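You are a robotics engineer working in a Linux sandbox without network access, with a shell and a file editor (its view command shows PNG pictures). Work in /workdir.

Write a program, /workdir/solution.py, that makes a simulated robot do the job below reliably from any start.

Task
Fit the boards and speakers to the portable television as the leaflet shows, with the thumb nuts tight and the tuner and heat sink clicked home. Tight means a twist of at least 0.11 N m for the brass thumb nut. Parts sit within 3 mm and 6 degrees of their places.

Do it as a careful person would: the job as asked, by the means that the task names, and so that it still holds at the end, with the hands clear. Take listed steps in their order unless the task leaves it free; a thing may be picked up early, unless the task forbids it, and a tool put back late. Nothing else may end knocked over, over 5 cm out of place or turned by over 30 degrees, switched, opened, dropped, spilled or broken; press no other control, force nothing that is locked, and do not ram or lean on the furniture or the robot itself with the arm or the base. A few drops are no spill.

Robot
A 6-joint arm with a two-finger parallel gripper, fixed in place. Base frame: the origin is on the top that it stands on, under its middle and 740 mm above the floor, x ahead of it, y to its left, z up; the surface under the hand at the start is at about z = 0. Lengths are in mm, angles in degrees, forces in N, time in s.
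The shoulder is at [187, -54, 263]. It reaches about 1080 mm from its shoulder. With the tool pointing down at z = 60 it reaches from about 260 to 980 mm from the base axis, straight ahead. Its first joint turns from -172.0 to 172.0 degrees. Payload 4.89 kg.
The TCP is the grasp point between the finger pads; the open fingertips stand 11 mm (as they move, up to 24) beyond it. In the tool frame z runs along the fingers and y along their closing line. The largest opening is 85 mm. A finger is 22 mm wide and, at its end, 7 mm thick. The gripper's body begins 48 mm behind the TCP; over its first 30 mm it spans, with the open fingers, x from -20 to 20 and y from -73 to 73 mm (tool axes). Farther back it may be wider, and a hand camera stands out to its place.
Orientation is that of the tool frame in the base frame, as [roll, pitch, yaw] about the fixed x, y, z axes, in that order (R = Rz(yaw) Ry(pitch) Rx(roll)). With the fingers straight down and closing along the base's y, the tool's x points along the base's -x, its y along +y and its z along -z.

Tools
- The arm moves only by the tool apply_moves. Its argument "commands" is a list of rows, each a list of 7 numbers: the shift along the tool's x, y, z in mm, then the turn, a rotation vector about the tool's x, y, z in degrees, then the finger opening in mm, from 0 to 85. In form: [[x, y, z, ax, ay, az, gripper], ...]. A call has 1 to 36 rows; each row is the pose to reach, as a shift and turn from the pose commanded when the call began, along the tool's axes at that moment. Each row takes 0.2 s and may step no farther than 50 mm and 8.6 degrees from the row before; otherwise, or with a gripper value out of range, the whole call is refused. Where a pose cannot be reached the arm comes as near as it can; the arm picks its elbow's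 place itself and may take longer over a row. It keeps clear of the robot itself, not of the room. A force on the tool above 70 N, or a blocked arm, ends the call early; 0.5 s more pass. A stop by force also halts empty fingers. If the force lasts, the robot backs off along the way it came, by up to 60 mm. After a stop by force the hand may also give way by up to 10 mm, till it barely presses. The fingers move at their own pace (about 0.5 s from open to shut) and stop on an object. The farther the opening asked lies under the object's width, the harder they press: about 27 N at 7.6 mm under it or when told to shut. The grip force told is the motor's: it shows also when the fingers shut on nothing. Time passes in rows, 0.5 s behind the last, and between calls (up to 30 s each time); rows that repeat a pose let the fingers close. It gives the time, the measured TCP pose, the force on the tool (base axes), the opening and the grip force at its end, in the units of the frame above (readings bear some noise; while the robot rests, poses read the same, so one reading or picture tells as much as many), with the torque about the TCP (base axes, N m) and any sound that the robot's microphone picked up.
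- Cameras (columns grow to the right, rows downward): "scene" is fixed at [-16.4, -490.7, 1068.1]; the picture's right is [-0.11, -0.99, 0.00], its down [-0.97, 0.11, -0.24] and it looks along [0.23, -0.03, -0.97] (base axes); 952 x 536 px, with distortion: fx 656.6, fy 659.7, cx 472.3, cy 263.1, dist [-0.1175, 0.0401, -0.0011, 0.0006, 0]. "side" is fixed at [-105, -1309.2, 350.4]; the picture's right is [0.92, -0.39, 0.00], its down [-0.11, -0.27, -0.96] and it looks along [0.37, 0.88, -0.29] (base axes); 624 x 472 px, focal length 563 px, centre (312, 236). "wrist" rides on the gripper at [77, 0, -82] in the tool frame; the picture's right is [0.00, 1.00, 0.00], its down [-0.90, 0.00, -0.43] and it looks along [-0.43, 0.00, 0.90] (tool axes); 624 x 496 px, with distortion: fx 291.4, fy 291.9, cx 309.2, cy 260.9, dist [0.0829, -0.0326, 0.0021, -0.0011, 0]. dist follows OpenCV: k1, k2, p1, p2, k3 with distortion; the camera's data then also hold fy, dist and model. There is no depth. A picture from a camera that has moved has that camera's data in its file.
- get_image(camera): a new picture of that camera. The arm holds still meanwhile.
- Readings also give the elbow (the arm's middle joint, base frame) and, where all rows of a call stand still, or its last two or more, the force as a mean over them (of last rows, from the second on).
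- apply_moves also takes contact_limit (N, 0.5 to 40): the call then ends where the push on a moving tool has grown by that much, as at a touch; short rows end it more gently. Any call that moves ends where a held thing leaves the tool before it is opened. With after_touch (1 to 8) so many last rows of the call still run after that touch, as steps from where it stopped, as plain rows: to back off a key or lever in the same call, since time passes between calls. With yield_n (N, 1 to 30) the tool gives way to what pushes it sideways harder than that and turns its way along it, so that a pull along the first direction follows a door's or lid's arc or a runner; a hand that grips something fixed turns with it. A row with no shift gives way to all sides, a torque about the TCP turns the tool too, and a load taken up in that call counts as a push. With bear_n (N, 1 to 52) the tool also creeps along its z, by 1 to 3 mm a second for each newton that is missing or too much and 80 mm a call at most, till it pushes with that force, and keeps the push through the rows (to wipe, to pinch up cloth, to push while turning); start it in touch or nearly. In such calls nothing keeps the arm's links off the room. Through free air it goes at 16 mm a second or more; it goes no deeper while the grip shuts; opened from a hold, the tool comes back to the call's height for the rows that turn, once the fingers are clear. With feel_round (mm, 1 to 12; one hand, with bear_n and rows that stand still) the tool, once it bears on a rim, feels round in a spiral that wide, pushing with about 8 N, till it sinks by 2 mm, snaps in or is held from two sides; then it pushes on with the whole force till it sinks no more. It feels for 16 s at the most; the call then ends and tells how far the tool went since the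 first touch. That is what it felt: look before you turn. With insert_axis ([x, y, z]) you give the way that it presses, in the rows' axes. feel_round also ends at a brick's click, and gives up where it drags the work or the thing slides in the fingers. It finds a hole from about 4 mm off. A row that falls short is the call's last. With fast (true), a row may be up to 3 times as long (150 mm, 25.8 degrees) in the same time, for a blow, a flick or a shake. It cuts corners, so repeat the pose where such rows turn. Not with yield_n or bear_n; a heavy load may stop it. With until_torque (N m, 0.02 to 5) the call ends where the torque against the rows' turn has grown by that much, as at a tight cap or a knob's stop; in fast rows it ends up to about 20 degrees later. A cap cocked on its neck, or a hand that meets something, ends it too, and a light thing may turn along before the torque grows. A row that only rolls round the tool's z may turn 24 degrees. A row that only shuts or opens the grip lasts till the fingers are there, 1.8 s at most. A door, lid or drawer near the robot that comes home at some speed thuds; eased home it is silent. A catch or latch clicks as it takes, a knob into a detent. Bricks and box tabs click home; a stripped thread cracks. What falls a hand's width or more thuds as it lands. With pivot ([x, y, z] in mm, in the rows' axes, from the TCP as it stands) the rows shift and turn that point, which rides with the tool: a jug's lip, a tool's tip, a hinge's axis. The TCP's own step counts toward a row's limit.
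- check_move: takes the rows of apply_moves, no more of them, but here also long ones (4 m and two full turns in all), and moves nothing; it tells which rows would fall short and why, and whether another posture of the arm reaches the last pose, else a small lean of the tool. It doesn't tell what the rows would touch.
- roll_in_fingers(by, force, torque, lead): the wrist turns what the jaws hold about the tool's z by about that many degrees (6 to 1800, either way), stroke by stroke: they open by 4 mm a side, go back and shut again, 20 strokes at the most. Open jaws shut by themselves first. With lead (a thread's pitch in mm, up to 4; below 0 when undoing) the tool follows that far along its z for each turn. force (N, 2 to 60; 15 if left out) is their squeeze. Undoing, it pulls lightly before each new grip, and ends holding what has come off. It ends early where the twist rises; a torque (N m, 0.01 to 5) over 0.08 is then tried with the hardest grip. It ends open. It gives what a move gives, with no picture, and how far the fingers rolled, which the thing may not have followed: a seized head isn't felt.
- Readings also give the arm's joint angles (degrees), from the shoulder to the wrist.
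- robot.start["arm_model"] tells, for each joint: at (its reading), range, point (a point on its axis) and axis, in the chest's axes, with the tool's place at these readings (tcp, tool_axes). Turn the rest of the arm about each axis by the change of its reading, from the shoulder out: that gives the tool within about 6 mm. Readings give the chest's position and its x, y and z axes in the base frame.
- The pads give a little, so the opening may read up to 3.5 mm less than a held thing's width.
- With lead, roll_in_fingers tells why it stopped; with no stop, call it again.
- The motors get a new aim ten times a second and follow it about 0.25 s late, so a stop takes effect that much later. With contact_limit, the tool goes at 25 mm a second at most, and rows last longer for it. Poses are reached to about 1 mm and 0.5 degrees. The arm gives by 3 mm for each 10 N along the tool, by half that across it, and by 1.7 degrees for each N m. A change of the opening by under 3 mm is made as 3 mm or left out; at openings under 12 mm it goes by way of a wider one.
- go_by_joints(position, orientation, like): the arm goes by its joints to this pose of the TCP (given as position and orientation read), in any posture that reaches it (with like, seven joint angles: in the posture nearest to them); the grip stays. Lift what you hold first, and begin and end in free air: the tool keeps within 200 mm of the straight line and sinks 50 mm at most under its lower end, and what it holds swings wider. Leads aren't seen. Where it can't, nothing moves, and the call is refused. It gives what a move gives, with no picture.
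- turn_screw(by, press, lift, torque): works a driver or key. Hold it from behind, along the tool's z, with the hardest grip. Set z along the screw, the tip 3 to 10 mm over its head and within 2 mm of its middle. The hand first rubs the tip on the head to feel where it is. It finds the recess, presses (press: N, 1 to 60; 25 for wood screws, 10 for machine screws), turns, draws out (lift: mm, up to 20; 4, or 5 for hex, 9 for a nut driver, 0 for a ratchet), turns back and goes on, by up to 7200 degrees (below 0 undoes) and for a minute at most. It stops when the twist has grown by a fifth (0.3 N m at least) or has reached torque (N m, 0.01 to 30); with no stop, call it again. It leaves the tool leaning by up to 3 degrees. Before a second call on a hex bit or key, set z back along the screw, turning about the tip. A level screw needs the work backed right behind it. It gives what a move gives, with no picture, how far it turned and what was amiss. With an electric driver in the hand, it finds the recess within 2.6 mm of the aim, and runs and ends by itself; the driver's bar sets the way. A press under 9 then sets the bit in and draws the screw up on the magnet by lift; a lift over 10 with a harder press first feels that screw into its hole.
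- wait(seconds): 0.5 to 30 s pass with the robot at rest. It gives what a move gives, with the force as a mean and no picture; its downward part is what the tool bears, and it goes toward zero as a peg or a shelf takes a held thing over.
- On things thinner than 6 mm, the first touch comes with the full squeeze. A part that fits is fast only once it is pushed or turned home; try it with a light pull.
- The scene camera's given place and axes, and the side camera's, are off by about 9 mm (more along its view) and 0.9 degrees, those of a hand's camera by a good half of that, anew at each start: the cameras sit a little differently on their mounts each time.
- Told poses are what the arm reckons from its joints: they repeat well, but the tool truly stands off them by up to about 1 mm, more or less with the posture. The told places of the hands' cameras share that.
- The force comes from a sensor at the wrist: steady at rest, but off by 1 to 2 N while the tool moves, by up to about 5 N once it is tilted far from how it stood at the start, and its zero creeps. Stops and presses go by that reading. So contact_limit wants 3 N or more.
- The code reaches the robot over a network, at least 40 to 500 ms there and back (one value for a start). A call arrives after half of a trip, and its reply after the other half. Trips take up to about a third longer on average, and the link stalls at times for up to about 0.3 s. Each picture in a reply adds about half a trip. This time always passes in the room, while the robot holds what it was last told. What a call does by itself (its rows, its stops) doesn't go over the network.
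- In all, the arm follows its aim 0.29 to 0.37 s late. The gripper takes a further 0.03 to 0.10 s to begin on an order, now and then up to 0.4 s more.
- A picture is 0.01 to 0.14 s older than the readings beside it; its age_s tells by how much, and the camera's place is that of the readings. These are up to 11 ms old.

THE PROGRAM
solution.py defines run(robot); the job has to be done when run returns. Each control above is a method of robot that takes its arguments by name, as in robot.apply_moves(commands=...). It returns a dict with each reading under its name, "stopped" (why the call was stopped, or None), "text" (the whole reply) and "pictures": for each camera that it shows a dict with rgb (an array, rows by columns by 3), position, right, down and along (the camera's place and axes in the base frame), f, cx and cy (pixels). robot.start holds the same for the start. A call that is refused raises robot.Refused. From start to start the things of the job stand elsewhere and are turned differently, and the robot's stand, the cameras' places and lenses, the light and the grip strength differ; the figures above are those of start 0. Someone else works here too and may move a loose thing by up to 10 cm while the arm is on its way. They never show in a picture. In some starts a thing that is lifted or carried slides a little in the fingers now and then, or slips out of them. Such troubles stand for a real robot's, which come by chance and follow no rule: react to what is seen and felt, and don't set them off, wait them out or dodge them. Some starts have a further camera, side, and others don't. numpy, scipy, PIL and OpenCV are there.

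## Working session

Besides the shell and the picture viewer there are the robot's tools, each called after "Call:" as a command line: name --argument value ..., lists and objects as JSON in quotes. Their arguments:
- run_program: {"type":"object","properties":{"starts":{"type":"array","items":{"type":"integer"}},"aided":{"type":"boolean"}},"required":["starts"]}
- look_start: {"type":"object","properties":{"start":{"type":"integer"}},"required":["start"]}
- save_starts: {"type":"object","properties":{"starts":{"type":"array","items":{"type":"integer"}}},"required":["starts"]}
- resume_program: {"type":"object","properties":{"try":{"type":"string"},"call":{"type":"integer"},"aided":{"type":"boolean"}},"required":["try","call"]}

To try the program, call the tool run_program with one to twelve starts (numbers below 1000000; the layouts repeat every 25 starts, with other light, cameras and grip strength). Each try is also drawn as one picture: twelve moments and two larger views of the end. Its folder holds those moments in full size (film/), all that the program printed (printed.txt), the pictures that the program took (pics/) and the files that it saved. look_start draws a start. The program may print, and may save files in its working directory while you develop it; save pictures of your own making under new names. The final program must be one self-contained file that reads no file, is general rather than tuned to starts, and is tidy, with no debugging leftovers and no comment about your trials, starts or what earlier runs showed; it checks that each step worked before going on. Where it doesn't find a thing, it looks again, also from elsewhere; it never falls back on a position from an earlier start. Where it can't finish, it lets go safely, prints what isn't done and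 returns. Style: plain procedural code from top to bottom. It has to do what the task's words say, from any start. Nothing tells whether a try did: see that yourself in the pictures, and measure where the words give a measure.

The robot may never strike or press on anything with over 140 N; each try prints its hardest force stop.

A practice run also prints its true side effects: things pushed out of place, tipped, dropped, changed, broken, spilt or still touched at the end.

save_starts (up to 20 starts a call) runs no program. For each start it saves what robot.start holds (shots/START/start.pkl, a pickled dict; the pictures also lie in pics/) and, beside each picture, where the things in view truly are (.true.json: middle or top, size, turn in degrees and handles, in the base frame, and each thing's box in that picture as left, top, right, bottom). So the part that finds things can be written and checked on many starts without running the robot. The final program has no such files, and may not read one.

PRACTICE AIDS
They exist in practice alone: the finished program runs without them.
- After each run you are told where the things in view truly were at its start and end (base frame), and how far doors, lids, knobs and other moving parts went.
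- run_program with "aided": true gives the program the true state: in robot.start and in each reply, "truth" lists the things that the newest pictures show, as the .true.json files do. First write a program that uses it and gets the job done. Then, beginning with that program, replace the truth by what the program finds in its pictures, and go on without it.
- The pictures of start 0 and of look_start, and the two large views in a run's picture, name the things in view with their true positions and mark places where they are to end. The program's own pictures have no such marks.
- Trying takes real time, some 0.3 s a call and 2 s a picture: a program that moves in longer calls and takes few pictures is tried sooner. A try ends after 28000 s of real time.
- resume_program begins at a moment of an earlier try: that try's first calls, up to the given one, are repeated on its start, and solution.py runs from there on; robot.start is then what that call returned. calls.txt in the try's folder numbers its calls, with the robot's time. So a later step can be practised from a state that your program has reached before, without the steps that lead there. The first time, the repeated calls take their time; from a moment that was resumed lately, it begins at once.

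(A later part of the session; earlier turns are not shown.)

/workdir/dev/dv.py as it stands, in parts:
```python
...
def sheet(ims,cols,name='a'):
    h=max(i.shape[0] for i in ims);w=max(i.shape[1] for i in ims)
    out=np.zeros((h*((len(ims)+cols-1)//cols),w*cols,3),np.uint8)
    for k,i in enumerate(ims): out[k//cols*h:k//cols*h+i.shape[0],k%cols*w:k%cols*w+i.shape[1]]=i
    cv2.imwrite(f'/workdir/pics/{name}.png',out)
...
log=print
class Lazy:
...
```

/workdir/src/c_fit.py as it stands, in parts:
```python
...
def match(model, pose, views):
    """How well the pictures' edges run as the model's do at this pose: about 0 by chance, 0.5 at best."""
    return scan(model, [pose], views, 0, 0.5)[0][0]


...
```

Call:
run_program --starts '[340,341,342,343,344,345]' --aided false

```text
start 340: the program ran to its end; ended at 1723 s after 604 calls; force stops 0; side effects: none; picture: runs/027_start340/film.png
truly, at the start (base frame, mm): white spacer middle [643.0, -433.0, 6.0], turned -121.0 degrees; blue bush middle [697.0, -326.0, 5.0], turned 75.0 degrees; white spacer middle [449.0, -278.0, 6.0], turned 27.0 degrees; blue bush middle [721.0, -440.0, 5.0], turned -19.0 degrees; white spacer middle [560.0, -364.0, 6.0], turned 111.0 degrees; blue bush middle [579.0, -330.0, 5.0], turned 86.0 degrees; white spacer middle [599.0, -292.0, 6.0], turned 54.0 degrees; blue bush middle [653.0, -297.0, 5.0], turned 93.0 degrees; slim speaker middle [437.0, 372.0, 12.0], turned -25.0 degrees; slim speaker middle [850.0, -136.0, 12.0], turned 47.0 degrees; brown supply board middle [291.0, 107.0, 28.0], turned 45.0 degrees; green signal board middle [218.0, 231.0, 20.0], turned 169.0 degrees; brass thumb nut middle [837.0, -315.0, 7.0], turned 38.0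 degrees; brass thumb nut middle [622.0, 36.0, 7.0], turned -141.0 degrees; brass thumb nut middle [703.0, -239.0, 7.0], turned 82.0 degrees; brass thumb nut middle [742.0, -120.0, 7.0], turned -29.0 degrees
truly, at the end (base frame, mm): white spacer middle [596.0, -151.0, 40.0], turned -119.0 degrees; blue bush middle [473.0, -135.0, 39.0], turned 120.0 degrees; white spacer middle [451.0, 96.0, 40.0], turned 118.0 degrees; blue bush middle [544.0, -206.0, 39.0], turned 25.0 degrees; white spacer middle [471.0, -27.0, 40.0], turned 147.0 degrees; blue bush middle [346.0, -8.0, 39.0], turned 144.0 degrees; white spacer middle [577.0, -29.0, 40.0], turned 99.0 degrees; blue bush middle [417.0, -78.0, 39.0], turned 138.0 degrees; slim speaker middle [381.0, -43.0, 47.0], turned -45.0 degrees; slim speaker middle [508.0, -170.0, 47.0], turned -45.0 degrees; brown supply board middle [514.0, 33.0, 58.0], turned -45.0 degrees; green signal board middle [534.0, -88.0, 53.0], turned -45.0 degrees; brass thumb nut middle [596.0, -151.0, 54.0], turned 12.0 degrees; brass thumb nut middle [452.0, 95.0, 54.0], turned 167.0 degrees; brass thumb nut middle [472.0, -26.0, 54.0], turned 145.0 degrees; brass thumb nut middle [576.0, -29.0, 54.0], turned -26.0 degrees
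All parts are fitted.

start 341: the program ran to its end; ended at 1610 s after 543 calls; force stops 0; side effects: none; picture: runs/027_start341/film.png
truly, at the start (base frame, mm): white spacer middle [359.0, -245.0, 6.0], turned -19.0 degrees; blue bush middle [443.0, -222.0, 5.0], turned 121.0 degrees; white spacer middle [473.0, -108.0, 6.0], turned -99.0 degrees; blue bush middle [391.0, -182.0, 5.0], turned -21.0 degrees; white spacer middle [366.0, -141.0, 6.0], turned -67.0 degrees; blue bush middle [556.0, -232.0, 5.0], turned -30.0 degrees; white spacer middle [461.0, -328.0, 6.0], turned -120.0 degrees; blue bush middle [519.0, -331.0, 5.0], turned 116.0 degrees; slim speaker middle [216.0, 403.0, 12.0], turned 147.0 degrees; slim speaker middle [736.0, 105.0, 12.0], turned 69.0 degrees; brown supply board middle [150.0, 249.0, 28.0], turned 45.0 degrees; green signal board middle [86.0, 313.0, 23.0], turned 45.0 degrees; brass thumb nut middle [700.0, -53.0, 7.0], turned -104.0 degrees; brass thumb nut middle [654.0, -97.0, 7.0], turned -63.0 degrees; brass thumb nut middle [574.0, -69.0, 7.0], turned 116.0 degrees; brass thumb nut middle [620.0, -49.0, 7.0], turned -84.0 degrees
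truly, at the end (base frame, mm): white spacer middle [330.0, 115.0, 40.0], turned -19.0 degrees; blue bush middle [275.0, 63.0, 39.0], turned 125.0 degrees; white spacer middle [311.0, 237.0, 40.0], turned 5.0 degrees; blue bush middle [205.0, 134.0, 39.0], turned -17.0 degrees; white spacer middle [435.0, 112.0, 40.0], turned -52.0 degrees; blue bush middle [332.0, 7.0, 39.0], turned -47.0 degrees; white spacer middle [455.0, -9.0, 40.0], turned -60.0 degrees; blue bush middle [402.0, -64.0, 39.0], turned 115.0 degrees; slim speaker middle [239.0, 99.0, 47.0], turned 135.0 degrees; slim speaker middle [367.0, -29.0, 47.0], turned -45.0 degrees; brown supply board middle [373.0, 174.0, 58.0], turned -45.0 degrees; green signal board middle [392.0, 52.0, 53.0], turned -45.0 degrees; brass thumb nut middle [455.0, -9.0, 55.0], turned -91.0 degrees; brass thumb nut middle [330.0, 115.0, 54.0], turned -105.0 degrees; brass thumb nut middle [310.0, 237.0, 54.0], turned 97.0 degrees; brass thumb nut middle [435.0, 112.0, 54.0], turned -108.0 degrees
All parts are fitted.

start 342: the program ran to its end; ended at 1820 s after 543 calls; force stops 0; side effects: none; picture: runs/027_start342/film.png
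truly, at the start (base frame, mm): white spacer middle [182.0, -817.0, 6.0], turned -48.0 degrees; blue bush middle [201.0, -702.0, 5.0], turned -18.0 degrees; white spacer middle [79.0, -855.0, 6.0], turned -48.0 degrees; blue bush middle [171.0, -747.0, 5.0], turned -21.0 degrees; white spacer middle [166.0, -590.0, 6.0], turned 12.0 degrees; blue bush middle [136.0, -692.0, 5.0], turned 75.0 degrees; white spacer middle [41.0, -585.0, 6.0], turned -173.0 degrees; blue bush middle [76.0, -659.0, 5.0], turned 39.0 degrees; slim speaker middle [461.0, -86.0, 12.0], turned 117.0 degrees; slim speaker middle [293.0, -730.0, 12.0], turned -5.0 degrees; brown supply board middle [232.0, -130.0, 28.0], turned 0.0 degrees; green signal board middle [232.0, -40.0, 23.0], turned 0.0 degrees; brass thumb nut middle [297.0, -677.0, 7.0], turned 1.0 degrees; brass thumb nut middle [396.0, -625.0, 7.0], turned -5.0 degrees; brass thumb nut middle [274.0, -827.0, 7.0], turned 22.0 degrees; brass thumb nut middle [331.0, -624.0, 7.0], turned 164.0 degrees
truly, at the end (base frame, mm): white spacer middle [265.0, -352.0, 40.0], turned -108.0 degrees; blue bush middle [189.0, -430.0, 39.0], turned -68.0 degrees; white spacer middle [265.0, -528.0, 40.0], turned -47.0 degrees; blue bush middle [189.0, -530.0, 39.0], turned -54.0 degrees; white spacer middle [337.0, -252.0, 40.0], turned 13.0 degrees; blue bush middle [189.0, -350.0, 39.0], turned 30.0 degrees; white spacer middle [337.0, -428.0, 40.0], turned -112.0 degrees; blue bush middle [189.0, -250.0, 39.0], turned -8.0 degrees; slim speaker middle [189.0, -301.0, 47.0], turned 90.0 degrees; slim speaker middle [189.0, -480.0, 47.0], turned -90.0 degrees; brown supply board middle [337.0, -340.0, 58.0], turned -90.0 degrees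; green signal board middle [265.0, -440.0, 53.0], turned -90.0 degrees; brass thumb nut middle [265.0, -352.0, 55.0], turned 30.0 degrees; brass thumb nut middle [337.0, -428.0, 54.0], turned -31.0 degrees; brass thumb nut middle [265.0, -528.0, 54.0], turned -40.0 degrees; brass thumb nut middle [337.0, -252.0, 54.0], turned 171.0 degrees
All parts are fitted.

start 343: the program ran to its end; ended at 1831 s after 596 calls; force stops 2, the hardest at 70 N; side effects: none; picture: runs/027_start343/film.png
truly, at the start (base frame, mm): white spacer middle [424.0, -264.0, 6.0], turned -139.0 degrees; blue bush middle [326.0, -155.0, 5.0], turned 30.0 degrees; white spacer middle [415.0, -201.0, 6.0], turned 161.0 degrees; blue bush middle [486.0, -121.0, 5.0], turned -38.0 degrees; white spacer middle [490.0, -294.0, 6.0], turned -97.0 degrees; blue bush middle [447.0, -175.0, 5.0], turned -94.0 degrees; white spacer middle [534.0, -335.0, 6.0], turned 44.0 degrees; blue bush middle [356.0, -277.0, 5.0], turned 29.0 degrees; slim speaker middle [164.0, 523.0, 12.0], turned -50.0 degrees; slim speaker middle [658.0, -53.0, 12.0], turned -50.0 degrees; brown supply board middle [150.0, 249.0, 28.0], turned 45.0 degrees; green signal board middle [86.0, 313.0, 23.0], turned 45.0 degrees; brass thumb nut middle [653.0, -213.0, 7.0], turned 57.0 degrees; brass thumb nut middle [561.0, -27.0, 7.0], turned 21.0 degrees; brass thumb nut middle [653.0, 28.0, 7.0], turned -46.0 degrees; brass thumb nut middle [760.0, 46.0, 7.0], turned 55.0 degrees
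truly, at the end (base frame, mm): white spacer middle [434.0, 113.0, 40.0], turned -48.0 degrees; blue bush middle [204.0, 134.0, 39.0], turned 32.0 degrees; white spacer middle [310.0, 236.0, 40.0], turned -62.0 degrees; blue bush middle [402.0, -64.0, 39.0], turned -41.0 degrees; white spacer middle [330.0, 116.0, 40.0], turned -97.0 degrees; blue bush middle [275.0, 63.0, 39.0], turned -95.0 degrees; white spacer middle [455.0, -9.0, 40.0], turned 71.0 degrees; blue bush middle [332.0, 6.0, 39.0], turned 34.0 degrees; slim speaker middle [240.0, 98.0, 47.0], turned -45.0 degrees; slim speaker middle [367.0, -29.0, 47.0], turned -45.0 degrees; brown supply board middle [373.0, 174.0, 58.0], turned -45.0 degrees; green signal board middle [392.0, 53.0, 53.0], turned -45.0 degrees; brass thumb nut middle [455.0, -9.0, 55.0], turned 78.0 degrees; brass thumb nut middle [310.0, 237.0, 54.0], turned 13.0 degrees; brass thumb nut middle [435.0, 112.0, 54.0], turned -84.0 degrees; brass thumb nut middle [330.0, 115.0, 54.0], turned -16.0 degrees
All parts are fitted.

start 344: the program ran to its end; ended at 1643 s after 520 calls; force stops 0; side effects: none; picture: runs/027_start344/film.png
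truly, at the start (base frame, mm): white spacer middle [565.0, -388.0, 6.0], turned 155.0 degrees; blue bush middle [387.0, -488.0, 5.0], turned 19.0 degrees; white spacer middle [532.0, -443.0, 6.0], turned 147.0 degrees; blue bush middle [603.0, -449.0, 5.0], turned 105.0 degrees; white spacer middle [401.0, -549.0, 6.0], turned -109.0 degrees; blue bush middle [418.0, -332.0, 5.0], turned -122.0 degrees; white spacer middle [682.0, -560.0, 6.0], turned 53.0 degrees; blue bush middle [609.0, -648.0, 5.0], turned -18.0 degrees; slim speaker middle [356.0, 299.0, 12.0], turned 61.0 degrees; slim speaker middle [762.0, -292.0, 12.0], turned -49.0 degrees; brown supply board middle [256.0, 1.0, 28.0], turned 45.0 degrees; green signal board middle [164.0, 158.0, 18.0], turned -35.0 degrees; brass thumb nut middle [635.0, -297.0, 7.0], turned -29.0 degrees; brass thumb nut middle [709.0, -224.0, 7.0], turned -135.0 degrees; brass thumb nut middle [720.0, -426.0, 7.0], turned 49.0 degrees; brass thumb nut middle [695.0, -297.0, 7.0], turned -52.0 degrees
truly, at the end (base frame, mm): white spacer middle [416.0, -11.0, 40.0], turned 171.0 degrees; blue bush middle [381.0, -184.0, 39.0], turned 65.0 degrees; white spacer middle [541.0, -135.0, 40.0], turned 178.0 degrees; blue bush middle [437.0, -241.0, 39.0], turned 150.0 degrees; white spacer middle [436.0, -132.0, 40.0], turned -79.0 degrees; blue bush middle [311.0, -114.0, 39.0], turned -92.0 degrees; white spacer middle [561.0, -257.0, 40.0], turned 53.0 degrees; blue bush middle [508.0, -312.0, 39.0], turned 57.0 degrees; slim speaker middle [473.0, -276.0, 47.0], turned -45.0 degrees; slim speaker middle [346.0, -149.0, 47.0], turned -45.0 degrees; brown supply board middle [478.0, -73.0, 58.0], turned -45.0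 degrees; green signal board middle [499.0, -195.0, 53.0], turned -45.0 degrees; brass thumb nut middle [416.0, -11.0, 54.0], turned -53.0 degrees; brass thumb nut middle [541.0, -135.0, 54.0], turned -144.0 degrees; brass thumb nut middle [561.0, -257.0, 55.0], turned 20.0 degrees; brass thumb nut middle [436.0, -132.0, 54.0], turned -28.0 degrees
All parts are fitted.

start 345: the program ran to its end; ended at 1715 s after 581 calls; force stops 0; side effects: none; picture: runs/027_start345/film.png
truly, at the start (base frame, mm): white spacer middle [141.0, -834.0, 6.0], turned 106.0 degrees; blue bush middle [6.0, -572.0, 5.0], turned 12.0 degrees; white spacer middle [211.0, -693.0, 6.0], turned 83.0 degrees; blue bush middle [205.0, -750.0, 5.0], turned 140.0 degrees; white spacer middle [149.0, -793.0, 6.0], turned 127.0 degrees; blue bush middle [62.0, -590.0, 5.0], turned -40.0 degrees; white spacer middle [106.0, -631.0, 6.0], turned -57.0 degrees; blue bush middle [71.0, -810.0, 5.0], turned -51.0 degrees; slim speaker middle [393.0, -109.0, 12.0], turned 121.0 degrees; slim speaker middle [386.0, -747.0, 12.0], turned -99.0 degrees; brown supply board middle [232.0, -180.0, 28.0], turned 0.0 degrees; green signal board middle [232.0, -90.0, 23.0], turned 0.0 degrees; brass thumb nut middle [490.0, -764.0, 7.0], turned -172.0 degrees; brass thumb nut middle [266.0, -680.0, 7.0], turned -28.0 degrees; brass thumb nut middle [369.0, -847.0, 7.0], turned -79.0 degrees; brass thumb nut middle [282.0, -889.0, 7.0], turned -76.0 degrees
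truly, at the end (base frame, mm): white spacer middle [264.0, -578.0, 40.0], turned 165.0 degrees; blue bush middle [189.0, -400.0, 39.0], turned 25.0 degrees; white spacer middle [337.0, -479.0, 40.0], turned 112.0 degrees; blue bush middle [189.0, -480.0, 39.0], turned 109.0 degrees; white spacer middle [265.0, -402.0, 40.0], turned 177.0 degrees; blue bush middle [189.0, -300.0, 39.0], turned -55.0 degrees; white spacer middle [337.0, -303.0, 40.0], turned -2.0 degrees; blue bush middle [189.0, -580.0, 39.0], turned -65.0 degrees; slim speaker middle [189.0, -350.0, 47.0], turned 90.0 degrees; slim speaker middle [188.0, -529.0, 47.0], turned 90.0 degrees; brown supply board middle [337.0, -390.0, 58.0], turned -90.0 degrees; green signal board middle [265.0, -490.0, 53.0], turned -90.0 degrees; brass thumb nut middle [337.0, -478.0, 54.0], turned 105.0 degrees; brass thumb nut middle [337.0, -302.0, 54.0], turned 21.0 degrees; brass thumb nut middle [265.0, -402.0, 54.0], turned 180.0 degrees; brass thumb nut middle [265.0, -578.0, 54.0], turned -172.0 degrees
All parts are fitted.
```

```bash
cd /workdir && for s in 340 341 342 343 344 345; do echo "== $s"; grep -E "SLIP|search|stray|NOT S|MISSED|MOVED|ASIDE|CARRY|NO WAY|NO PLAN|BLOCKED|LEANT|SLID|REFUSED|SHORT|felt| ! " runs/027_start$s/log.txt | grep -v "roll_in" | cut -c1-220; done
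```

```text
== 340
[213 417]   ! apply_moves stopped in row 5: the held thing left the tool; the commanded pose is now the measured one None  [621.  36. 111.]
[213 418] CARRY FAILED 23 stopped in row 5: the held thing left the tool; the commanded pose is now the measured one 10.4 [ 621.1   36.1  111.1 -134.9  180. ]
[213 418] SLIP [ 621.1   36.1  111.1 -134.9  180. ]
[222 432] stray brass thumb nut [(0, 0.52), (0, 0.52), (0, 0.52), (179, 0.39), (43, 0.38), (139, 0.38), (137, 0.37)] [600.41  56.11  -0.01  -0.     0.06] 0.79
[255 633] stray brass thumb nut [(1, 0.56), (1, 0.56), (3, 0.56), (177, 0.44), (140, 0.42), (45, 0.4), (42, 0.4)] [ 741.57 -120.77   -0.42   -0.      1.37] 0.87
[288 838] stray brass thumb nut [(1, 0.55), (2, 0.55), (0, 0.55), (176, 0.46), (141, 0.44), (141, 0.43), (47, 0.41)] [ 703.3  -239.3    -0.85    0.      1.02] 0.8
[298 859]   ! apply_moves stopped in row 21: the held thing left the tool; the commanded pose is now the measured one None  [522. -61. 116.]
[298 864] CARRY FAILED 23 stopped in row 21: the held thing left the tool; the commanded pose is now the measured one 10.8 [522.5  -61.2  116.   -93.3  179.68]
[298 864] SLIP [522.5  -61.2  116.   -93.3  179.68]
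[301 868] search brass thumb nut 1 2 282 [(0.82, [542.0, -86.0, 55.0])]
[307 881] stray brass thumb nut [(89, 0.27), (89, 0.24), (137, 0.22), (132, 0.2), (53, 0.2), (176, 0.2), (131, 0.19)] [534.32 -92.4   56.54  44.65  88.66] 0.62
[315 911] CARRY FAILED 0 None 18.4 [545.1 -81.7  91.6  44.5 146.8]
[320 929] PUT ASIDE [ 469.68 -306.28    0.52 -150.28    0.15] 9.61
[328 941] stray brass thumb nut [(90, 0.01), (45, 0.01), (91, 0.01), (179, 0.01), (135, 0.01), (1, 0.01), (1, 0.0)] [ 464.   -306.93   33.62  120.85   89.75] 0.09
[328 941] NOT SEEN brass thumb nut
[334 961] search brass thumb nut 1 2 185 [(0.54, [482.0, -277.0, 7.0])]
[340 975] stray brass thumb nut [(50, 0.42), (51, 0.41), (133, 0.33), (135, 0.32), (45, 0.3), (2, 0.29), (131, 0.28)] [ 482.22 -277.03    4.87  104.96   49.63] 0.83
[373 1183] stray brass thumb nut [(1, 0.55), (2, 0.54), (1, 0.54), (176, 0.45), (46, 0.42), (44, 0.42), (137, 0.39)] [ 837.15 -315.17   -0.53    0.      1.09] 0.84
[380 1203] MISSED
[391 1222] stray brass thumb nut [(1, 0.55), (1, 0.55), (1, 0.55), (178, 0.45), (44, 0.42), (45, 0.42), (135, 0.4)] [ 836.93 -315.43   -0.62    0.01    1.48] 0.84
[440 1456]   ! apply_moves stopped in row 21: the force on the tool changed by as much as was asked; the commanded pose now lies on the row's line, as far along as the tool got snap  [508. -72.  88.]
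[466 1498]   ! apply_moves stopped in row 14: the force on the tool changed by as much as was asked; the commanded pose now lies on the row's line, as far along as the tool got snap  [ 552. -114.   91.]
== 341
[341 1230] PUT ASIDE [ 556.59 -165.25    1.5   179.96    0.06] 0
[349 1241] stray tuner [(1, 0.8), (1, 0.8), (2, 0.8), (13, 0.6), (1, 0.52), (20, 0.5), (179, 0.46)] [ 560.66 -162.92   -0.33 -164.67    0.52] 0.73
[369 1293]   ! apply_moves stopped in row 8: the force on the tool changed by as much as was asked; the commanded pose now lies on the row's line, as far along as the tool got snap  [366.  68.  88.]
[395 1334]   ! apply_moves stopped in row 9: the force on the tool changed by as much as was asked; the commanded pose now lies on the row's line, as far along as the tool got snap  [410.  26.  91.]
[438 1433] BLOCKED 14.99
[439 1433]   ! apply_moves stopped in row 3: it sank and bears again, or is held from two sides; the commanded pose is now the measured one None  [278.  67.  61.]
[439 1437] felt [ -0.62  -2.   -16.39] [-0.4, 1.1, 1.4] stopped in row 3: it sank and bears again, or is held from two sides; the commanded pose is now the measured one
== 342
[342 1355] CARRY FAILED 0 None 24.0 [ 515.1 -694.7   38.6  132.3  179.9]
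[348 1385] PUT ASIDE [ 186.6  -630.25    1.36    0.16    0.2 ] 0
[356 1398] stray tuner [(2, 0.7), (2, 0.7), (2, 0.7), (178, 0.5), (2, 0.49), (178, 0.47), (178, 0.46)] [ 186.77 -629.51   -0.71    0.75    2.42] 0.6
[367 1439] hand [-0.15 -0.47 -0.55  1.02  0.02  0.01] 0.68 SLID 36.0
[375 1454]   ! apply_moves stopped in row 19: the force on the tool changed by as much as was asked; the commanded pose now lies on the row's line, as far along as the tool got snap  [ 256. -410.   88.]
[404 1519]   ! apply_moves stopped in row 22: the force on the tool changed by as much as was asked; the commanded pose now lies on the row's line, as far along as the tool got snap  [ 259. -471.   91.]
== 343
[348 1304]   ! apply_moves stopped in row 8: the force on the tool passed its limit at 70 N (the readings are from after the stop); the commanded pose is now the measured one snap  [366.  69.  88.]
[366 1335] hand [ 0.06  0.48 -2.56  0.24 -0.14  0.06] 0.46 SLID 30.0
[374 1348]   ! apply_moves stopped in row 20: the force on the tool changed by as much as was asked; the commanded pose now lies on the row's line, as far along as the tool got snap  [410.  27.  90.]
[417 1456] BLOCKED 10.42
[418 1456]   ! apply_moves stopped in row 3: it sank and bears again, or is held from two sides; the commanded pose is now the measured one None  [278.  67.  72.]
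[418 1462] felt [-0.49 -2.08 -1.49] [1.3, 0.9, 1.1] stopped in row 3: it sank and bears again, or is held from two sides; the commanded pose is now the measured one
[423 1470] BLOCKED 14.32
[424 1470]   ! apply_moves stopped in row 3: it sank and bears again, or is held from two sides; the commanded pose is now the measured one None  [278.  68.  72.]
[424 1475] felt [-0.35 -0.95 -5.2 ] [0.2, -1.2, 1.6] stopped in row 3: it sank and bears again, or is held from two sides; the commanded pose is now the measured one
[429 1502] PUT ASIDE [ 501.03 -277.73    0.45 -134.54    0.14] 0.22
[437 1514] stray blue bush [(0, 0.65), (1, 0.65), (0, 0.65), (0, 0.65), (45, 0.32), (46, 0.29), (46, 0.27)] [ 446.21 -175.18    0.53   -0.      0.35] 0.88
[451 1554] BLOCKED 16.08
[452 1554]   ! apply_moves stopped in row 3: it sank and bears again, or is held from two sides; the commanded pose is now the measured one None  [277.  67.  62.]
[452 1559] felt [ -0.87  -0.69 -16.9 ] [1.0, 0.1, 2.2] stopped in row 3: it sank and bears again, or is held from two sides; the commanded pose is now the measured one
[464 1575] stray blue bush [(1, 0.66), (0, 0.66), (0, 0.66), (2, 0.41), (42, 0.34), (44, 0.28), (46, 0.28)] [ 355.36 -276.61    0.08    0.      0.53] 0.87
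[474 1597]   ! apply_moves stopped in row 10: the held thing left the tool; the commanded pose is now the measured one None  [ 372. -208.  110.]
[474 1600] CARRY FAILED 8 stopped in row 10: the held thing left the tool; the commanded pose is now the measured one 5.7 [ 372.1 -208.5  110.5 -118.5  168.5]
[474 1600] SLIP [ 372.1 -208.5  110.5 -118.5  168.5]
[483 1614] stray blue bush [(0, 0.65), (0, 0.64), (0, 0.64), (42, 0.32), (2, 0.31), (47, 0.27), (86, 0.26)] [ 368.67 -235.7    -0.33   -0.      0.06] 0.92
[497 1647] BLOCKED 16.03
[498 1647]   ! apply_moves stopped in row 3: the force on the tool passed its limit at 70 N (the readings are from after the stop); the commanded pose is now the measured one None  [331.   6.  60.]
[498 1651] felt [ -0.59  -0.59 -17.4 ] [-0.1, -1.2, 2.3] stopped in row 3: the force on the tool passed its limit at 70 N (the readings are from after the stop); the commanded pose is now the measured one
[510 1668] stray blue bush [(1, 0.67), (0, 0.67), (1, 0.67), (43, 0.38), (2, 0.33), (46, 0.3), (47, 0.27)] [ 501.04 -277.42   -0.1    -0.      0.76] 0.88
[520 1686]   ! apply_moves stopped in row 4: the held thing left the tool; the commanded pose is now the measured one None  [ 501. -277.   92.]
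[520 1688] CARRY FAILED 23 stopped in row 4: the held thing left the tool; the commanded pose is now the measured one 5.7 [ 500.9 -277.3   92.1  135.   179.9]
[520 1688] SLIP [ 500.9 -277.3   92.1  135.   179.9]
[529 1703] stray blue bush [(1, 0.68), (1, 0.68), (1, 0.68), (2, 0.34), (46, 0.32), (45, 0.32), (44, 0.3)] [ 500.32 -277.33   -0.43   -0.      0.67] 0.89
[543 1734] BLOCKED 15.27
[544 1734]   ! apply_moves stopped in row 3: it sank and bears again, or is held from two sides; the commanded pose is now the measured one None  [402. -64.  59.]
[544 1738] felt [ -1.02  -0.42 -17.5 ] [0.2, -0.5, 1.9] stopped in row 3: it sank and bears again, or is held from two sides; the commanded pose is now the measured one
== 344
[354 1319]   ! apply_moves stopped in row 19: the force on the tool changed by as much as was asked; the commanded pose now lies on the row's line, as far along as the tool got snap  [ 472. -178.   88.]
[380 1366]   ! apply_moves stopped in row 20: the force on the tool changed by as much as was asked; the commanded pose now lies on the row's line, as far along as the tool got snap  [ 517. -221.   91.]
== 345
[95 168]   ! apply_moves stopped in row 4: the held thing left the tool; the commanded pose is now the measured one None  [ 148. -792.  100.]
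[95 170] CARRY FAILED 23 stopped in row 4: the held thing left the tool; the commanded pose is now the measured one 3.7 [ 148.1 -791.7  100.3 -179.9  179.9]
[95 170] SLIP [ 148.1 -791.7  100.3 -179.9  179.9]
[104 183] stray white spacer [(1, 0.67), (1, 0.67), (1, 0.67), (41, 0.4), (89, 0.38), (2, 0.38), (91, 0.37)] [ 150.45 -788.42    0.12    0.01    1.44] 0.89
[129 228] stray white spacer [(1, 0.67), (1, 0.67), (1, 0.67), (2, 0.39), (92, 0.36), (43, 0.36), (42, 0.36)] [ 140.32 -833.3    -0.41    0.      0.99] 0.93
[143 258] BLOCKED 23.61
[144 258]   ! apply_moves stopped in row 3: it sank and bears again, or is held from two sides; the commanded pose is now the measured one None  [ 264. -578.   61.]
[144 263] felt [  2.07   0.46 -24.1 ] [0.4, 0.3, 2.0] stopped in row 3: it sank and bears again, or is held from two sides; the commanded pose is now the measured one
[303 894] MISSED
[314 911] stray brass thumb nut [(3, 0.56), (4, 0.56), (4, 0.56), (47, 0.44), (48, 0.44), (47, 0.44), (138, 0.43)] [ 368.26 -846.87   -0.64    0.03    3.33] 0.87
[348 1127] stray brass thumb nut [(2, 0.56), (2, 0.56), (1, 0.56), (45, 0.44), (47, 0.43), (132, 0.43), (177, 0.42)] [ 281.15 -888.87   -0.73    0.01    1.59] 0.82
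[398 1366]   ! apply_moves stopped in row 22: the force on the tool changed by as much as was asked; the commanded pose now lies on the row's line, as far along as the tool got snap  [ 256. -460.   88.]
[415 1391]   ! apply_moves stopped in row 7: the held thing left the tool; the commanded pose is now the measured one None  [ 314. -820.  115.]
[415 1394] CARRY FAILED 2 stopped in row 7: the held thing left the tool; the commanded pose is now the measured one 20.7 [ 314.2 -820.4  114.6   57.5  180. ]
[415 1394] SLIP [ 314.2 -820.4  114.6   57.5  180. ]
[424 1408] stray heat sink [(4, 0.67), (4, 0.67), (4, 0.67), (4, 0.67), (17, 0.53), (17, 0.53), (23, 0.44)] [ 319.78 -840.08   -0.28  154.69    3.77] 0.66
[443 1468]   ! apply_moves stopped in row 20: the force on the tool changed by as much as was asked; the commanded pose now lies on the row's line, as far along as the tool got snap  [ 258. -521.   90.]
```

View /workdir/runs/027_start343/film.png

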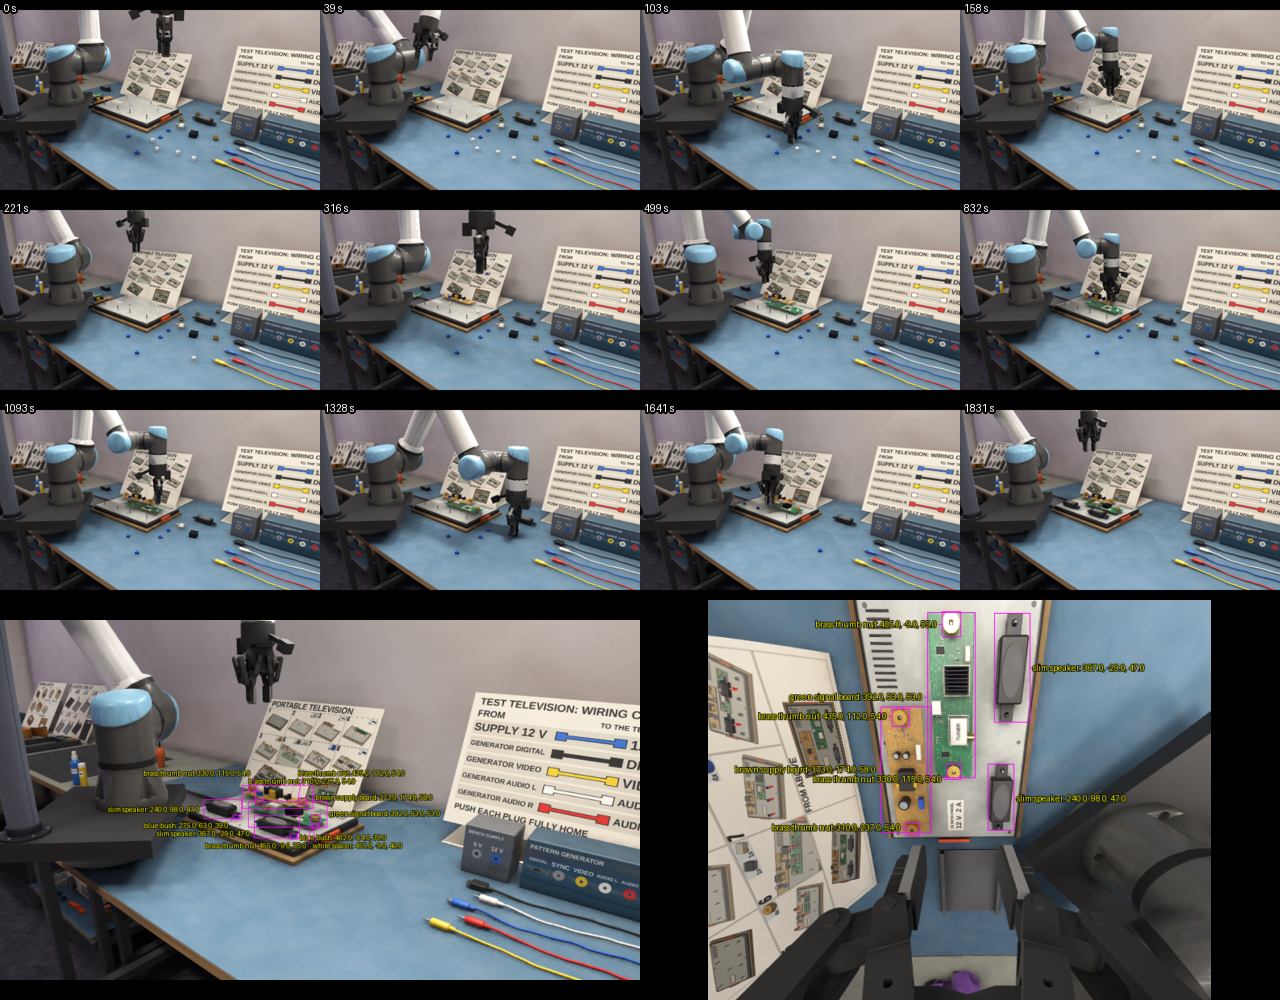

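```bash
cd /workdir && sed -n '/^\[34[0-9] /p;/^\[4[01][0-9] /p;/^\[42[0-9] /p;/^\[4[459][0-9] /p' runs/027_start343/log.txt | cut -c1-190
```

```text
[340 1290] hand [ 0.21  0.01 -0.18  0.02 -0.12 -0.17] 0.64  36.1
[340 1290] tv [-0.24  0.34  0.09  0.02  0.04  0.02] 0.75
[342 1295] creep [0.39 0.24 4.52] [-0.2, 0.3, 0.9] stopped in row 7: the force on None
[347 1304] creep [-0.28 -0.15  0.1 ] [0.1, 0.3, 0.8]  None
[348 1304]   ! apply_moves stopped in row 8: the force on the tool passed its limit at 70 N (the readings are from after the stop); the commanded pose is now the measured one snap  [366.  69
[348 1306] creep [ 0.32 -0.25 18.7 ] [0.3, 0.5, 0.7] stopped in row 8: the force on snap
[400 1411] KEPT 13
[405 1435] look blue bush [ 485.11 -120.79    0.      0.      0.  ] 0.94 grip 16.0 15 cost 21.07 1
[406 1435] hover [ 485.72 -120.4     0.   -120.      0.  ] 0.89
[408 1439] creep [0.56 0.05 0.55] [1.1, 0.8, 1.4]  None
[410 1441] grip 14.4 21.8 [0.6, 0.7, 1.0] [2.09 0.34 0.   0.   0.   0.  ] 0.81
[411 1443] creep [0.66 0.35 0.55] [0.6, 0.5, 0.8]  None
[414 1450] hand [ 0.1  -0.02  0.04  0.17 -0.01  0.  ] 0.43  14.4
[414 1450] tv [-0.33 -0.43  0.11 -0.11  0.03  0.03] 0.72
[416 1453] creep [ 0.04 -0.06 22.52] [0.3, -0.6, 1.4] stopped in row 4: the force on None
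[417 1456] creep [-0.06 -0.66 14.42] [-0.7, -0.5, 1.0] stopped in row 8: the force on None
[417 1456] BLOCKED 10.42
[418 1456]   ! apply_moves stopped in row 3: it sank and bears again, or is held from two sides; the commanded pose is now the measured one None  [278.  67.  72.]
[418 1462] felt [-0.49 -2.08 -1.49] [1.3, 0.9, 1.1] stopped in row 3: it sank and bears again, or is held from two sides; the commanded pose is now the measured one
[420 1464] hand [ 0.07 -0.08  0.37 -0.03  0.    0.  ] 0.32  14.1
[420 1464] tv [-0.25 -0.35 -0.22 -0.11  0.03  0.02] 0.71
[422 1468] creep [ 0.33 -0.25 19.32] [0.3, -0.7, 1.6] stopped in row 7: the force on None
[423 1470] creep [ 0.23 -0.05 18.32] [0.6, -1.0, 1.6] stopped in row 4: the force on None
[423 1470] BLOCKED 14.32
[424 1470]   ! apply_moves stopped in row 3: it sank and bears again, or is held from two sides; the commanded pose is now the measured one None  [278.  68.  72.]
[424 1475] felt [-0.35 -0.95 -5.2 ] [0.2, -1.2, 1.6] stopped in row 3: it sank and bears again, or is held from two sides; the commanded pose is now the measured one
[428 1497] hand [ 0.    0.04 -0.23  0.07  0.    0.  ] 0.29  14.1
[429 1502] creep [ 0.03 -0.23  0.46] [0.6, -0.1, 2.8]  None
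[429 1502] PUT ASIDE [ 501.03 -277.73    0.45 -134.54    0.14] 0.22
[440 1534] hover [ 446.41 -174.87    0.   -120.      0.  ] 0.89
[442 1539] creep [ 0.13 -0.28  0.01] [0.6, -0.1, 1.5]  None
[444 1540] grip 13.7 19.9 [0.8, 0.4, 1.4] [ 1.69  0.11  0.   -0.   -0.    0.  ] 0.85
[445 1542] creep [ 0.23 -0.28  0.01] [0.3, -0.1, 0.8]  None
[448 1548] hand [ 0.03 -0.08  0.29  0.25 -0.    0.  ] 0.42  13.7
[448 1548] tv [-0.24 -0.49  0.06 -0.09  0.02  0.04] 0.69
[450 1552] creep [ 0.07 -0.57 20.78] [-0.1, -0.5, 1.5] stopped in row 6: the force on None
[451 1554] creep [-0.03 -0.57 20.08] [-0.1, -0.3, 0.7] stopped in row 4: the force on None
[451 1554] BLOCKED 16.08
[452 1554]   ! apply_moves stopped in row 3: it sank and bears again, or is held from two sides; the commanded pose is now the measured one None  [277.  67.  62.]
[452 1559] felt [ -0.87  -0.69 -16.9 ] [1.0, 0.1, 2.2] stopped in row 3: it sank and bears again, or is held from two sides; the commanded pose is now the measured one
[455 1562] tv [-0.51 -0.19 -0.57  0.    0.01  0.06] 0.66
[455 1562] seat [-0.16 -0.03 -0.14 -0.   -0.1  -0.  ] 0.49 0.23
[458 1565] KEPT 14
[490 1633] grip 13.7 25.3 [0.0, -0.2, 0.8] [ 1.31  0.55  0.   -0.   -0.    0.  ] 0.89
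[491 1635] creep [ 0.46 -0.24 -0.46] [0.5, -0.3, 0.2]  None
[494 1641] hand [-0.08  0.03 -0.09 -0.06 -0.02  0.  ] 0.35  13.7
[494 1641] tv [-0.19 -0.42 -0.04 -0.02  0.01  0.04] 0.71
[496 1646] creep [-0.18 -0.38 20.43] [0.4, -0.7, 1.5] stopped in row 6: the force on None
[497 1647] creep [-0.08 -0.28 20.03] [-0.8, -0.5, 1.5] stopped in row 4: the force on None
[497 1647] BLOCKED 16.03
[498 1647]   ! apply_moves stopped in row 3: the force on the tool passed its limit at 70 N (the readings are from after the stop); the commanded pose is now the measured one None  [331.   6
[498 1651] felt [ -0.59  -0.59 -17.4 ] [-0.1, -1.2, 2.3] stopped in row 3: the force on the tool passed its limit at 70 N (the readings are from after the stop); the commanded pose is now th
```

```bash
cd /workdir && grep -B7 -A1 MISSED runs/027_start340/log.txt runs/027_start345/log.txt | cut -c18-230; grep -B8 -A6 "CARRY FAILED 0" runs/027_start340/log.txt runs/027_start342/log.txt | cut -c18-230
```

```text
/log.txt-[364 1169] seat [ 0.02 -0.06 -0.5   0.05  0.08  0.  ] 0.46 0.52
/log.txt-[367 1172] KEPT 9
/log.txt-[373 1183] stray brass thumb nut [(1, 0.55), (2, 0.54), (1, 0.54), (176, 0.45), (46, 0.42), (44, 0.42), (137, 0.39)] [ 837.15 -315.17   -0.53    0.      1.09] 0.84
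/log.txt-[375 1198] look brass thumb nut [ 837.08 -315.06    0.      0.      0.  ] 0.84 grip 0.0 19.4 cost 12.59 1
/log.txt-[376 1198] hover [ 836.98 -314.95    0.    135.      0.  ] 0.82
/log.txt-[378 1202] creep [ 0.03 -0.32  0.85] [0.3, 0.1, 0.4]  None
/log.txt-[380 1203] grip 19.6 21.6 [-0.6, 0.4, 2.4] [ 0. -0. -0. -0.  0.  0.] 0.0
/log.txt:[380 1203] MISSED
/log.txt-[391 1222] stray brass thumb nut [(1, 0.55), (1, 0.55), (1, 0.55), (178, 0.45), (44, 0.42), (45, 0.42), (135, 0.4)] [ 836.93 -315.43   -0.62    0.01    1.48] 0.84

/log.txt-[287 864] tv [-0.71  0.71  0.22  0.01  0.03 -0.01] 0.83
/log.txt-[287 864] seat [ 0.1   0.09 -0.61 -0.12  0.2  -0.  ] 0.31 0.68
/log.txt-[290 867] KEPT 8
/log.txt-[298 888] look brass thumb nut [ 367.74 -846.74    0.      0.      0.  ] 0.96 grip 0.0 19.4 cost 10.08 1
/log.txt-[299 888] hover [ 367.97 -847.31    0.     75.      0.  ] 0.93
/log.txt-[301 892] creep [ 0.    0.15 -0.16] [-0.5, 0.4, 1.6]  None
/log.txt-[303 894] grip 18.4 24.0 [-0.9, 0.1, 1.2] [ 0. -0.  0.  0.  0.  0.] 0.0
/log.txt:[303 894] MISSED
/log.txt-[314 911] stray brass thumb nut [(3, 0.56), (4, 0.56), (4, 0.56), (47, 0.44), (48, 0.44), (47, 0.44), (138, 0.43)] [ 368.26 -846.87   -0.64    0.03    3.33] 0.87
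/log.txt-[298 864] SLIP [522.5  -61.2  116.   -93.3  179.68]
/log.txt-[301 868] search brass thumb nut 1 2 282 [(0.82, [542.0, -86.0, 55.0])]
/log.txt-[307 881] stray brass thumb nut [(89, 0.27), (89, 0.24), (137, 0.22), (132, 0.2), (53, 0.2), (176, 0.2), (131, 0.19)] [534.32 -92.4   56.54  44.65  88.66] 0.62
/log.txt-[309 904] look brass thumb nut [534.31 -92.4   57.3   44.65  90.  ] 0.62 grip 100.02 19.4 cost 141.58 1
/log.txt-[310 904] hover [534.4  -92.38  57.23  44.37  90.21] 0.7
/log.txt-[312 908] creep [-0.13 -0.39 -0.43] [1.8, -0.6, -0.6]  None
/log.txt-[314 909] grip 18.4 18.8 [1.7, -0.7, -0.6] [ 0.24  0.36 -0.01 -0.02  0.06 -0.  ] 0.77
/log.txt-[315 911] creep [-0.23  0.01 -0.13] [1.6, -0.5, -1.6]  None
/log.txt:[315 911] CARRY FAILED 0 None 18.4 [545.1 -81.7  91.6  44.5 146.8]
/log.txt-[319 925] hand [ 0.18  0.42  0.52 -0.17  0.03 -0.  ] 0.33  18.4
/log.txt-[320 929] creep [ 0.04 -0.24  0.48] [-0.7, 2.2, 2.1]  None
/log.txt-[320 929] PUT ASIDE [ 469.68 -306.28    0.52 -150.28    0.15] 9.61
/log.txt-[328 941] stray brass thumb nut [(90, 0.01), (45, 0.01), (91, 0.01), (179, 0.01), (135, 0.01), (1, 0.01), (1, 0.0)] [ 464.   -306.93   33.62  120.85   89.75] 0.09
/log.txt-[328 941] NOT SEEN brass thumb nut
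/log.txt-[334 961] search brass thumb nut 1 2 185 [(0.54, [482.0, -277.0, 7.0])]

/log.txt-[327 1320] tv [ 0.05  0.06 -0.09  0.01  0.   -0.05] 0.8
/log.txt-[327 1320] seat [-0.18 -0.12 -0.25  0.15 -0.15 -0.  ] 0.41 0.39
/log.txt-[330 1323] KEPT 10
/log.txt-[336 1346] look tuner [ 520.78 -700.68    0.    131.99    0.  ] 0.86 grip 15.0 24 cost 51.1 1
/log.txt-[337 1346] hover [ 520.93 -700.73    0.    132.06    0.  ] 0.84
/log.txt-[339 1350] creep [-0.13 -0.26 -0.44] [0.7, 0.4, 1.3]  None
/log.txt-[341 1352] grip 24.0 24.0 [0.7, 0.3, 1.3] [ 0.08 -0.11  0.    0.    0.   -0.59] 0.63
/log.txt-[342 1355] creep [-0.03 -0.36 -0.14] [0.4, 0.7, 0.1]  None
/log.txt:[342 1355] CARRY FAILED 0 None 24.0 [ 515.1 -694.7   38.6  132.3  179.9]
/log.txt-[347 1380] hand [-0.04 -0.16  0.21  0.4   0.01  0.11] 0.68  24.0
/log.txt-[348 1385] creep [-0.31 -0.1   1.4 ] [1.2, 0.0, 3.8]  None
/log.txt-[348 1385] PUT ASIDE [ 186.6  -630.25    1.36    0.16    0.2 ] 0
/log.txt-[356 1398] stray tuner [(2, 0.7), (2, 0.7), (2, 0.7), (178, 0.5), (2, 0.49), (178, 0.47), (178, 0.46)] [ 186.77 -629.51   -0.71    0.75    2.42] 0.6
/log.txt-[358 1424] look tuner [ 186.78 -629.85    0.      0.75    0.  ] 0.6 grip 0.0 36 cost 5.82 1
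/log.txt-[359 1424] hover [ 187.15 -629.83    0.      0.58    0.  ] 0.69
```

```bash
cd /workdir && cat > dev/bs.py <<'E'
import glob,re,sys
import numpy as np
np.set_printoptions(suppress=True,precision=2,linewidth=200)
def vec(l): return np.array(re.findall(r'\[([^\[\]]*)\]',l)[1].replace(',',' ').split(),float)
rows=[]
for f in sorted(glob.glob('runs/02[3-9]*/log.txt')+glob.glob('runs/0[3-9]*/log.txt')):
    cur=None
    for l in open(f):
        m=re.match(r'\[(\d+) \d+\] look (.*?) \[.*grip ([\d.]+) ([\d.]+) cost',l)
        if m: cur=dict(f=f[5:17],call=int(m[1]),kind=m[2],cost=float(m[3]),blocked=0,seen=None,creeps=[]);rows.append(cur)
        elif cur:
            if '] grip ' in l: cur['seen']=np.array(re.findall(r'\[([^\[\]]*)\]',l)[2].split(),float)[:3]
            if 'BLOCKED' in l: cur['blocked']+=1
            if '] hand ' in l: cur['hand']=True
            if '] creep' in l and cur.get('hand') and not cur.get('seat'): cur['creeps'].append(vec(l)[2])
            if '] seat' in l or 'KEPT' in l: cur['seat']=True
for kind in sorted({r['kind'] for r in rows}):
    for cost in sorted({round(r['cost']) for r in rows if r['kind']==kind}):
        R=[r for r in rows if r['kind']==kind and round(r['cost'])==cost and r['seen'] is not None]
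        if R: S=np.array([r['seen'] for r in R]);print(kind,cost,len(R),'seen',S.mean(0),S.std(0),'blocked',sum(r['blocked']>0 for r in R),[(r['f'][-3:],r['call']) for r in R if r['blocked']])
E
python3 dev/bs.py; cd dev; python3 - <<'E'
from dv import *
ims=[]
for run,c in (('027_start340',380),('027_start345',303),('027_start343',410),('027_start343',414),('027_start343',420),('027_start343',444)):
    L=Lazy(run);v=L[c];ims.append(cv2.resize(v.rgb[130:430,160:460,::-1].astype(np.uint8),None,fx=1.6,fy=1.6,interpolation=cv2.INTER_CUBIC))
sheet(ims,3)
E
```

```text
blue bush 0 28 seen [0.53 0.19 0.  ] [0.44 0.48 0.  ] blocked 5 [('301', 467), ('304', 490), ('312', 470), ('333', 468), ('343', 531)]
blue bush 10 13 seen [0.59 0.11 0.  ] [0.49 0.35 0.  ] blocked 2 [('330', 517), ('343', 485)]
blue bush 16 10 seen [ 0.92 -0.19  0.  ] [0.96 0.36 0.  ] blocked 3 [('341', 426), ('343', 405), ('343', 439)]
blue bush 20 1 seen [1.85 0.75 0.  ] [0. 0. 0.] blocked 0 []
brass thumb nut 0 52 seen [0.16 0.03 0.  ] [0.31 0.28 0.  ] blocked 0 []
brass thumb nut 6 2 seen [0.45 0.08 0.  ] [0.04 0.01 0.  ] blocked 0 []
brass thumb nut 10 9 seen [0.09 0.16 0.  ] [0.46 0.41 0.  ] blocked 0 []
brass thumb nut 16 1 seen [-0.39  0.5  -0.04] [0. 0. 0.] blocked 0 []
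brass thumb nut 20 2 seen [ 0.02 -0.1   0.02] [0.21 0.23 0.02] blocked 0 []
brass thumb nut 33 2 seen [ 0.31  0.11 -0.01] [0.04 0.05 0.  ] blocked 0 []
brass thumb nut 72 2 seen [ 0.03  0.04 -0.04] [0.21 0.27 0.04] blocked 0 []
brass thumb nut 90 1 seen [ 0.   -0.02  0.01] [0. 0. 0.] blocked 0 []
brass thumb nut 100 1 seen [ 0.24  0.36 -0.01] [0. 0. 0.] blocked 0 []
brown supply board 0 2 seen [ 0.3  -0.01  0.17] [0.01 0.21 0.09] blocked 0 []
brown supply board 5 4 seen [0.18 0.02 0.25] [0.21 0.24 0.23] blocked 0 []
brown supply board 10 2 seen [-0.42  0.3   0.11] [0.11 0.03 0.2 ] blocked 0 []
brown supply board 15 5 seen [0.   0.26 0.03] [0.32 0.25 0.25] blocked 0 []
brown supply board 16 2 seen [ 0.01  0.25 -0.14] [0.01 0.05 0.06] blocked 0 []
brown supply board 20 3 seen [-0.17  0.35 -0.42] [0.18 0.1  0.14] blocked 0 []
brown supply board 21 1 seen [-0.04 -0.06  0.37] [0. 0. 0.] blocked 0 []
green signal board 5 5 seen [-0.09  0.08  0.23] [0.13 0.29 0.26] blocked 0 []
green signal board 15 1 seen [-0.28 -0.27 -0.19] [0. 0. 0.] blocked 0 []
green signal board 21 2 seen [ 0.25 -0.26 -0.04] [0.13 0.11 0.18] blocked 0 []
green signal board 37 1 seen [-0.83 -0.22  0.06] [0. 0. 0.] blocked 0 []
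green signal board 40 3 seen [-0.22 -0.34  0.02] [0.16 0.4  0.17] blocked 0 []
green signal board 50 2 seen [-0.22  0.    0.07] [0.06 0.13 0.01] blocked 0 []
green signal board 66 2 seen [ 0.31 -0.78 -0.12] [0.17 0.04 0.21] blocked 0 []
heat sink 0 13 seen [-0.1   0.06  0.  ] [0.2  0.27 0.  ] blocked 0 []
heat sink 5 1 seen [ 0.25 -0.18  0.  ] [0. 0. 0.] blocked 0 []
heat sink 44 1 seen [-0.31  0.04  0.  ] [0. 0. 0.] blocked 0 []
slim speaker 0 22 seen [0.12 0.12 0.  ] [0.18 0.4  0.  ] blocked 2 [('312', 535), ('333', 537)]
slim speaker 22 1 seen [0.92 0.08 0.  ] [0. 0. 0.] blocked 0 []
slim speaker 24 1 seen [0.32 0.23 0.  ] [0. 0. 0.] blocked 0 []
slim speaker 41 2 seen [ 0.2  -0.24  0.  ] [0.08 0.05 0.  ] blocked 0 []
slim speaker 50 1 seen [ 0.26 -0.06  0.  ] [0. 0. 0.] blocked 0 []
tuner 0 12 seen [-0.08  0.    0.  ] [0.34 0.38 0.  ] blocked 0 []
tuner 10 1 seen [ 0.09 -0.22  0.  ] [0. 0. 0.] blocked 0 []
tuner 15 4 seen [ 0.15 -0.51  0.  ] [0.23 0.24 0.  ] blocked 0 []
tuner 20 1 seen [-0.73  0.24  0.  ] [0. 0. 0.] blocked 0 []
tuner 31 1 seen [0.16 0.09 0.  ] [0. 0. 0.] blocked 0 []
tuner 44 1 seen [0.45 0.11 0.  ] [0. 0. 0.] blocked 0 []
tuner 76 1 seen [0.25 0.22 0.  ] [0. 0. 0.] blocked 0 []
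tuner 78 6 seen [ 0.1  -0.12 -0.16] [0.13 0.33 0.07] blocked 0 []
tuner 84 1 seen [-0.32 -0.04  0.  ] [0. 0. 0.] blocked 0 []
tuner 97 1 seen [0.01 0.04 0.  ] [0. 0. 0.] blocked 0 []
white spacer 0 54 seen [0.08 0.19 0.  ] [0.28 0.35 0.  ] blocked 1 [('345', 131)]
white spacer 10 6 seen [ 0.3  -0.03  0.  ] [0.29 0.34 0.  ] blocked 0 []
white spacer 16 6 seen [0.18 0.04 0.  ] [0.61 0.16 0.  ] blocked 0 []
white spacer 20 2 seen [0.42 0.05 0.  ] [0.37 0.03 0.  ] blocked 0 []
```

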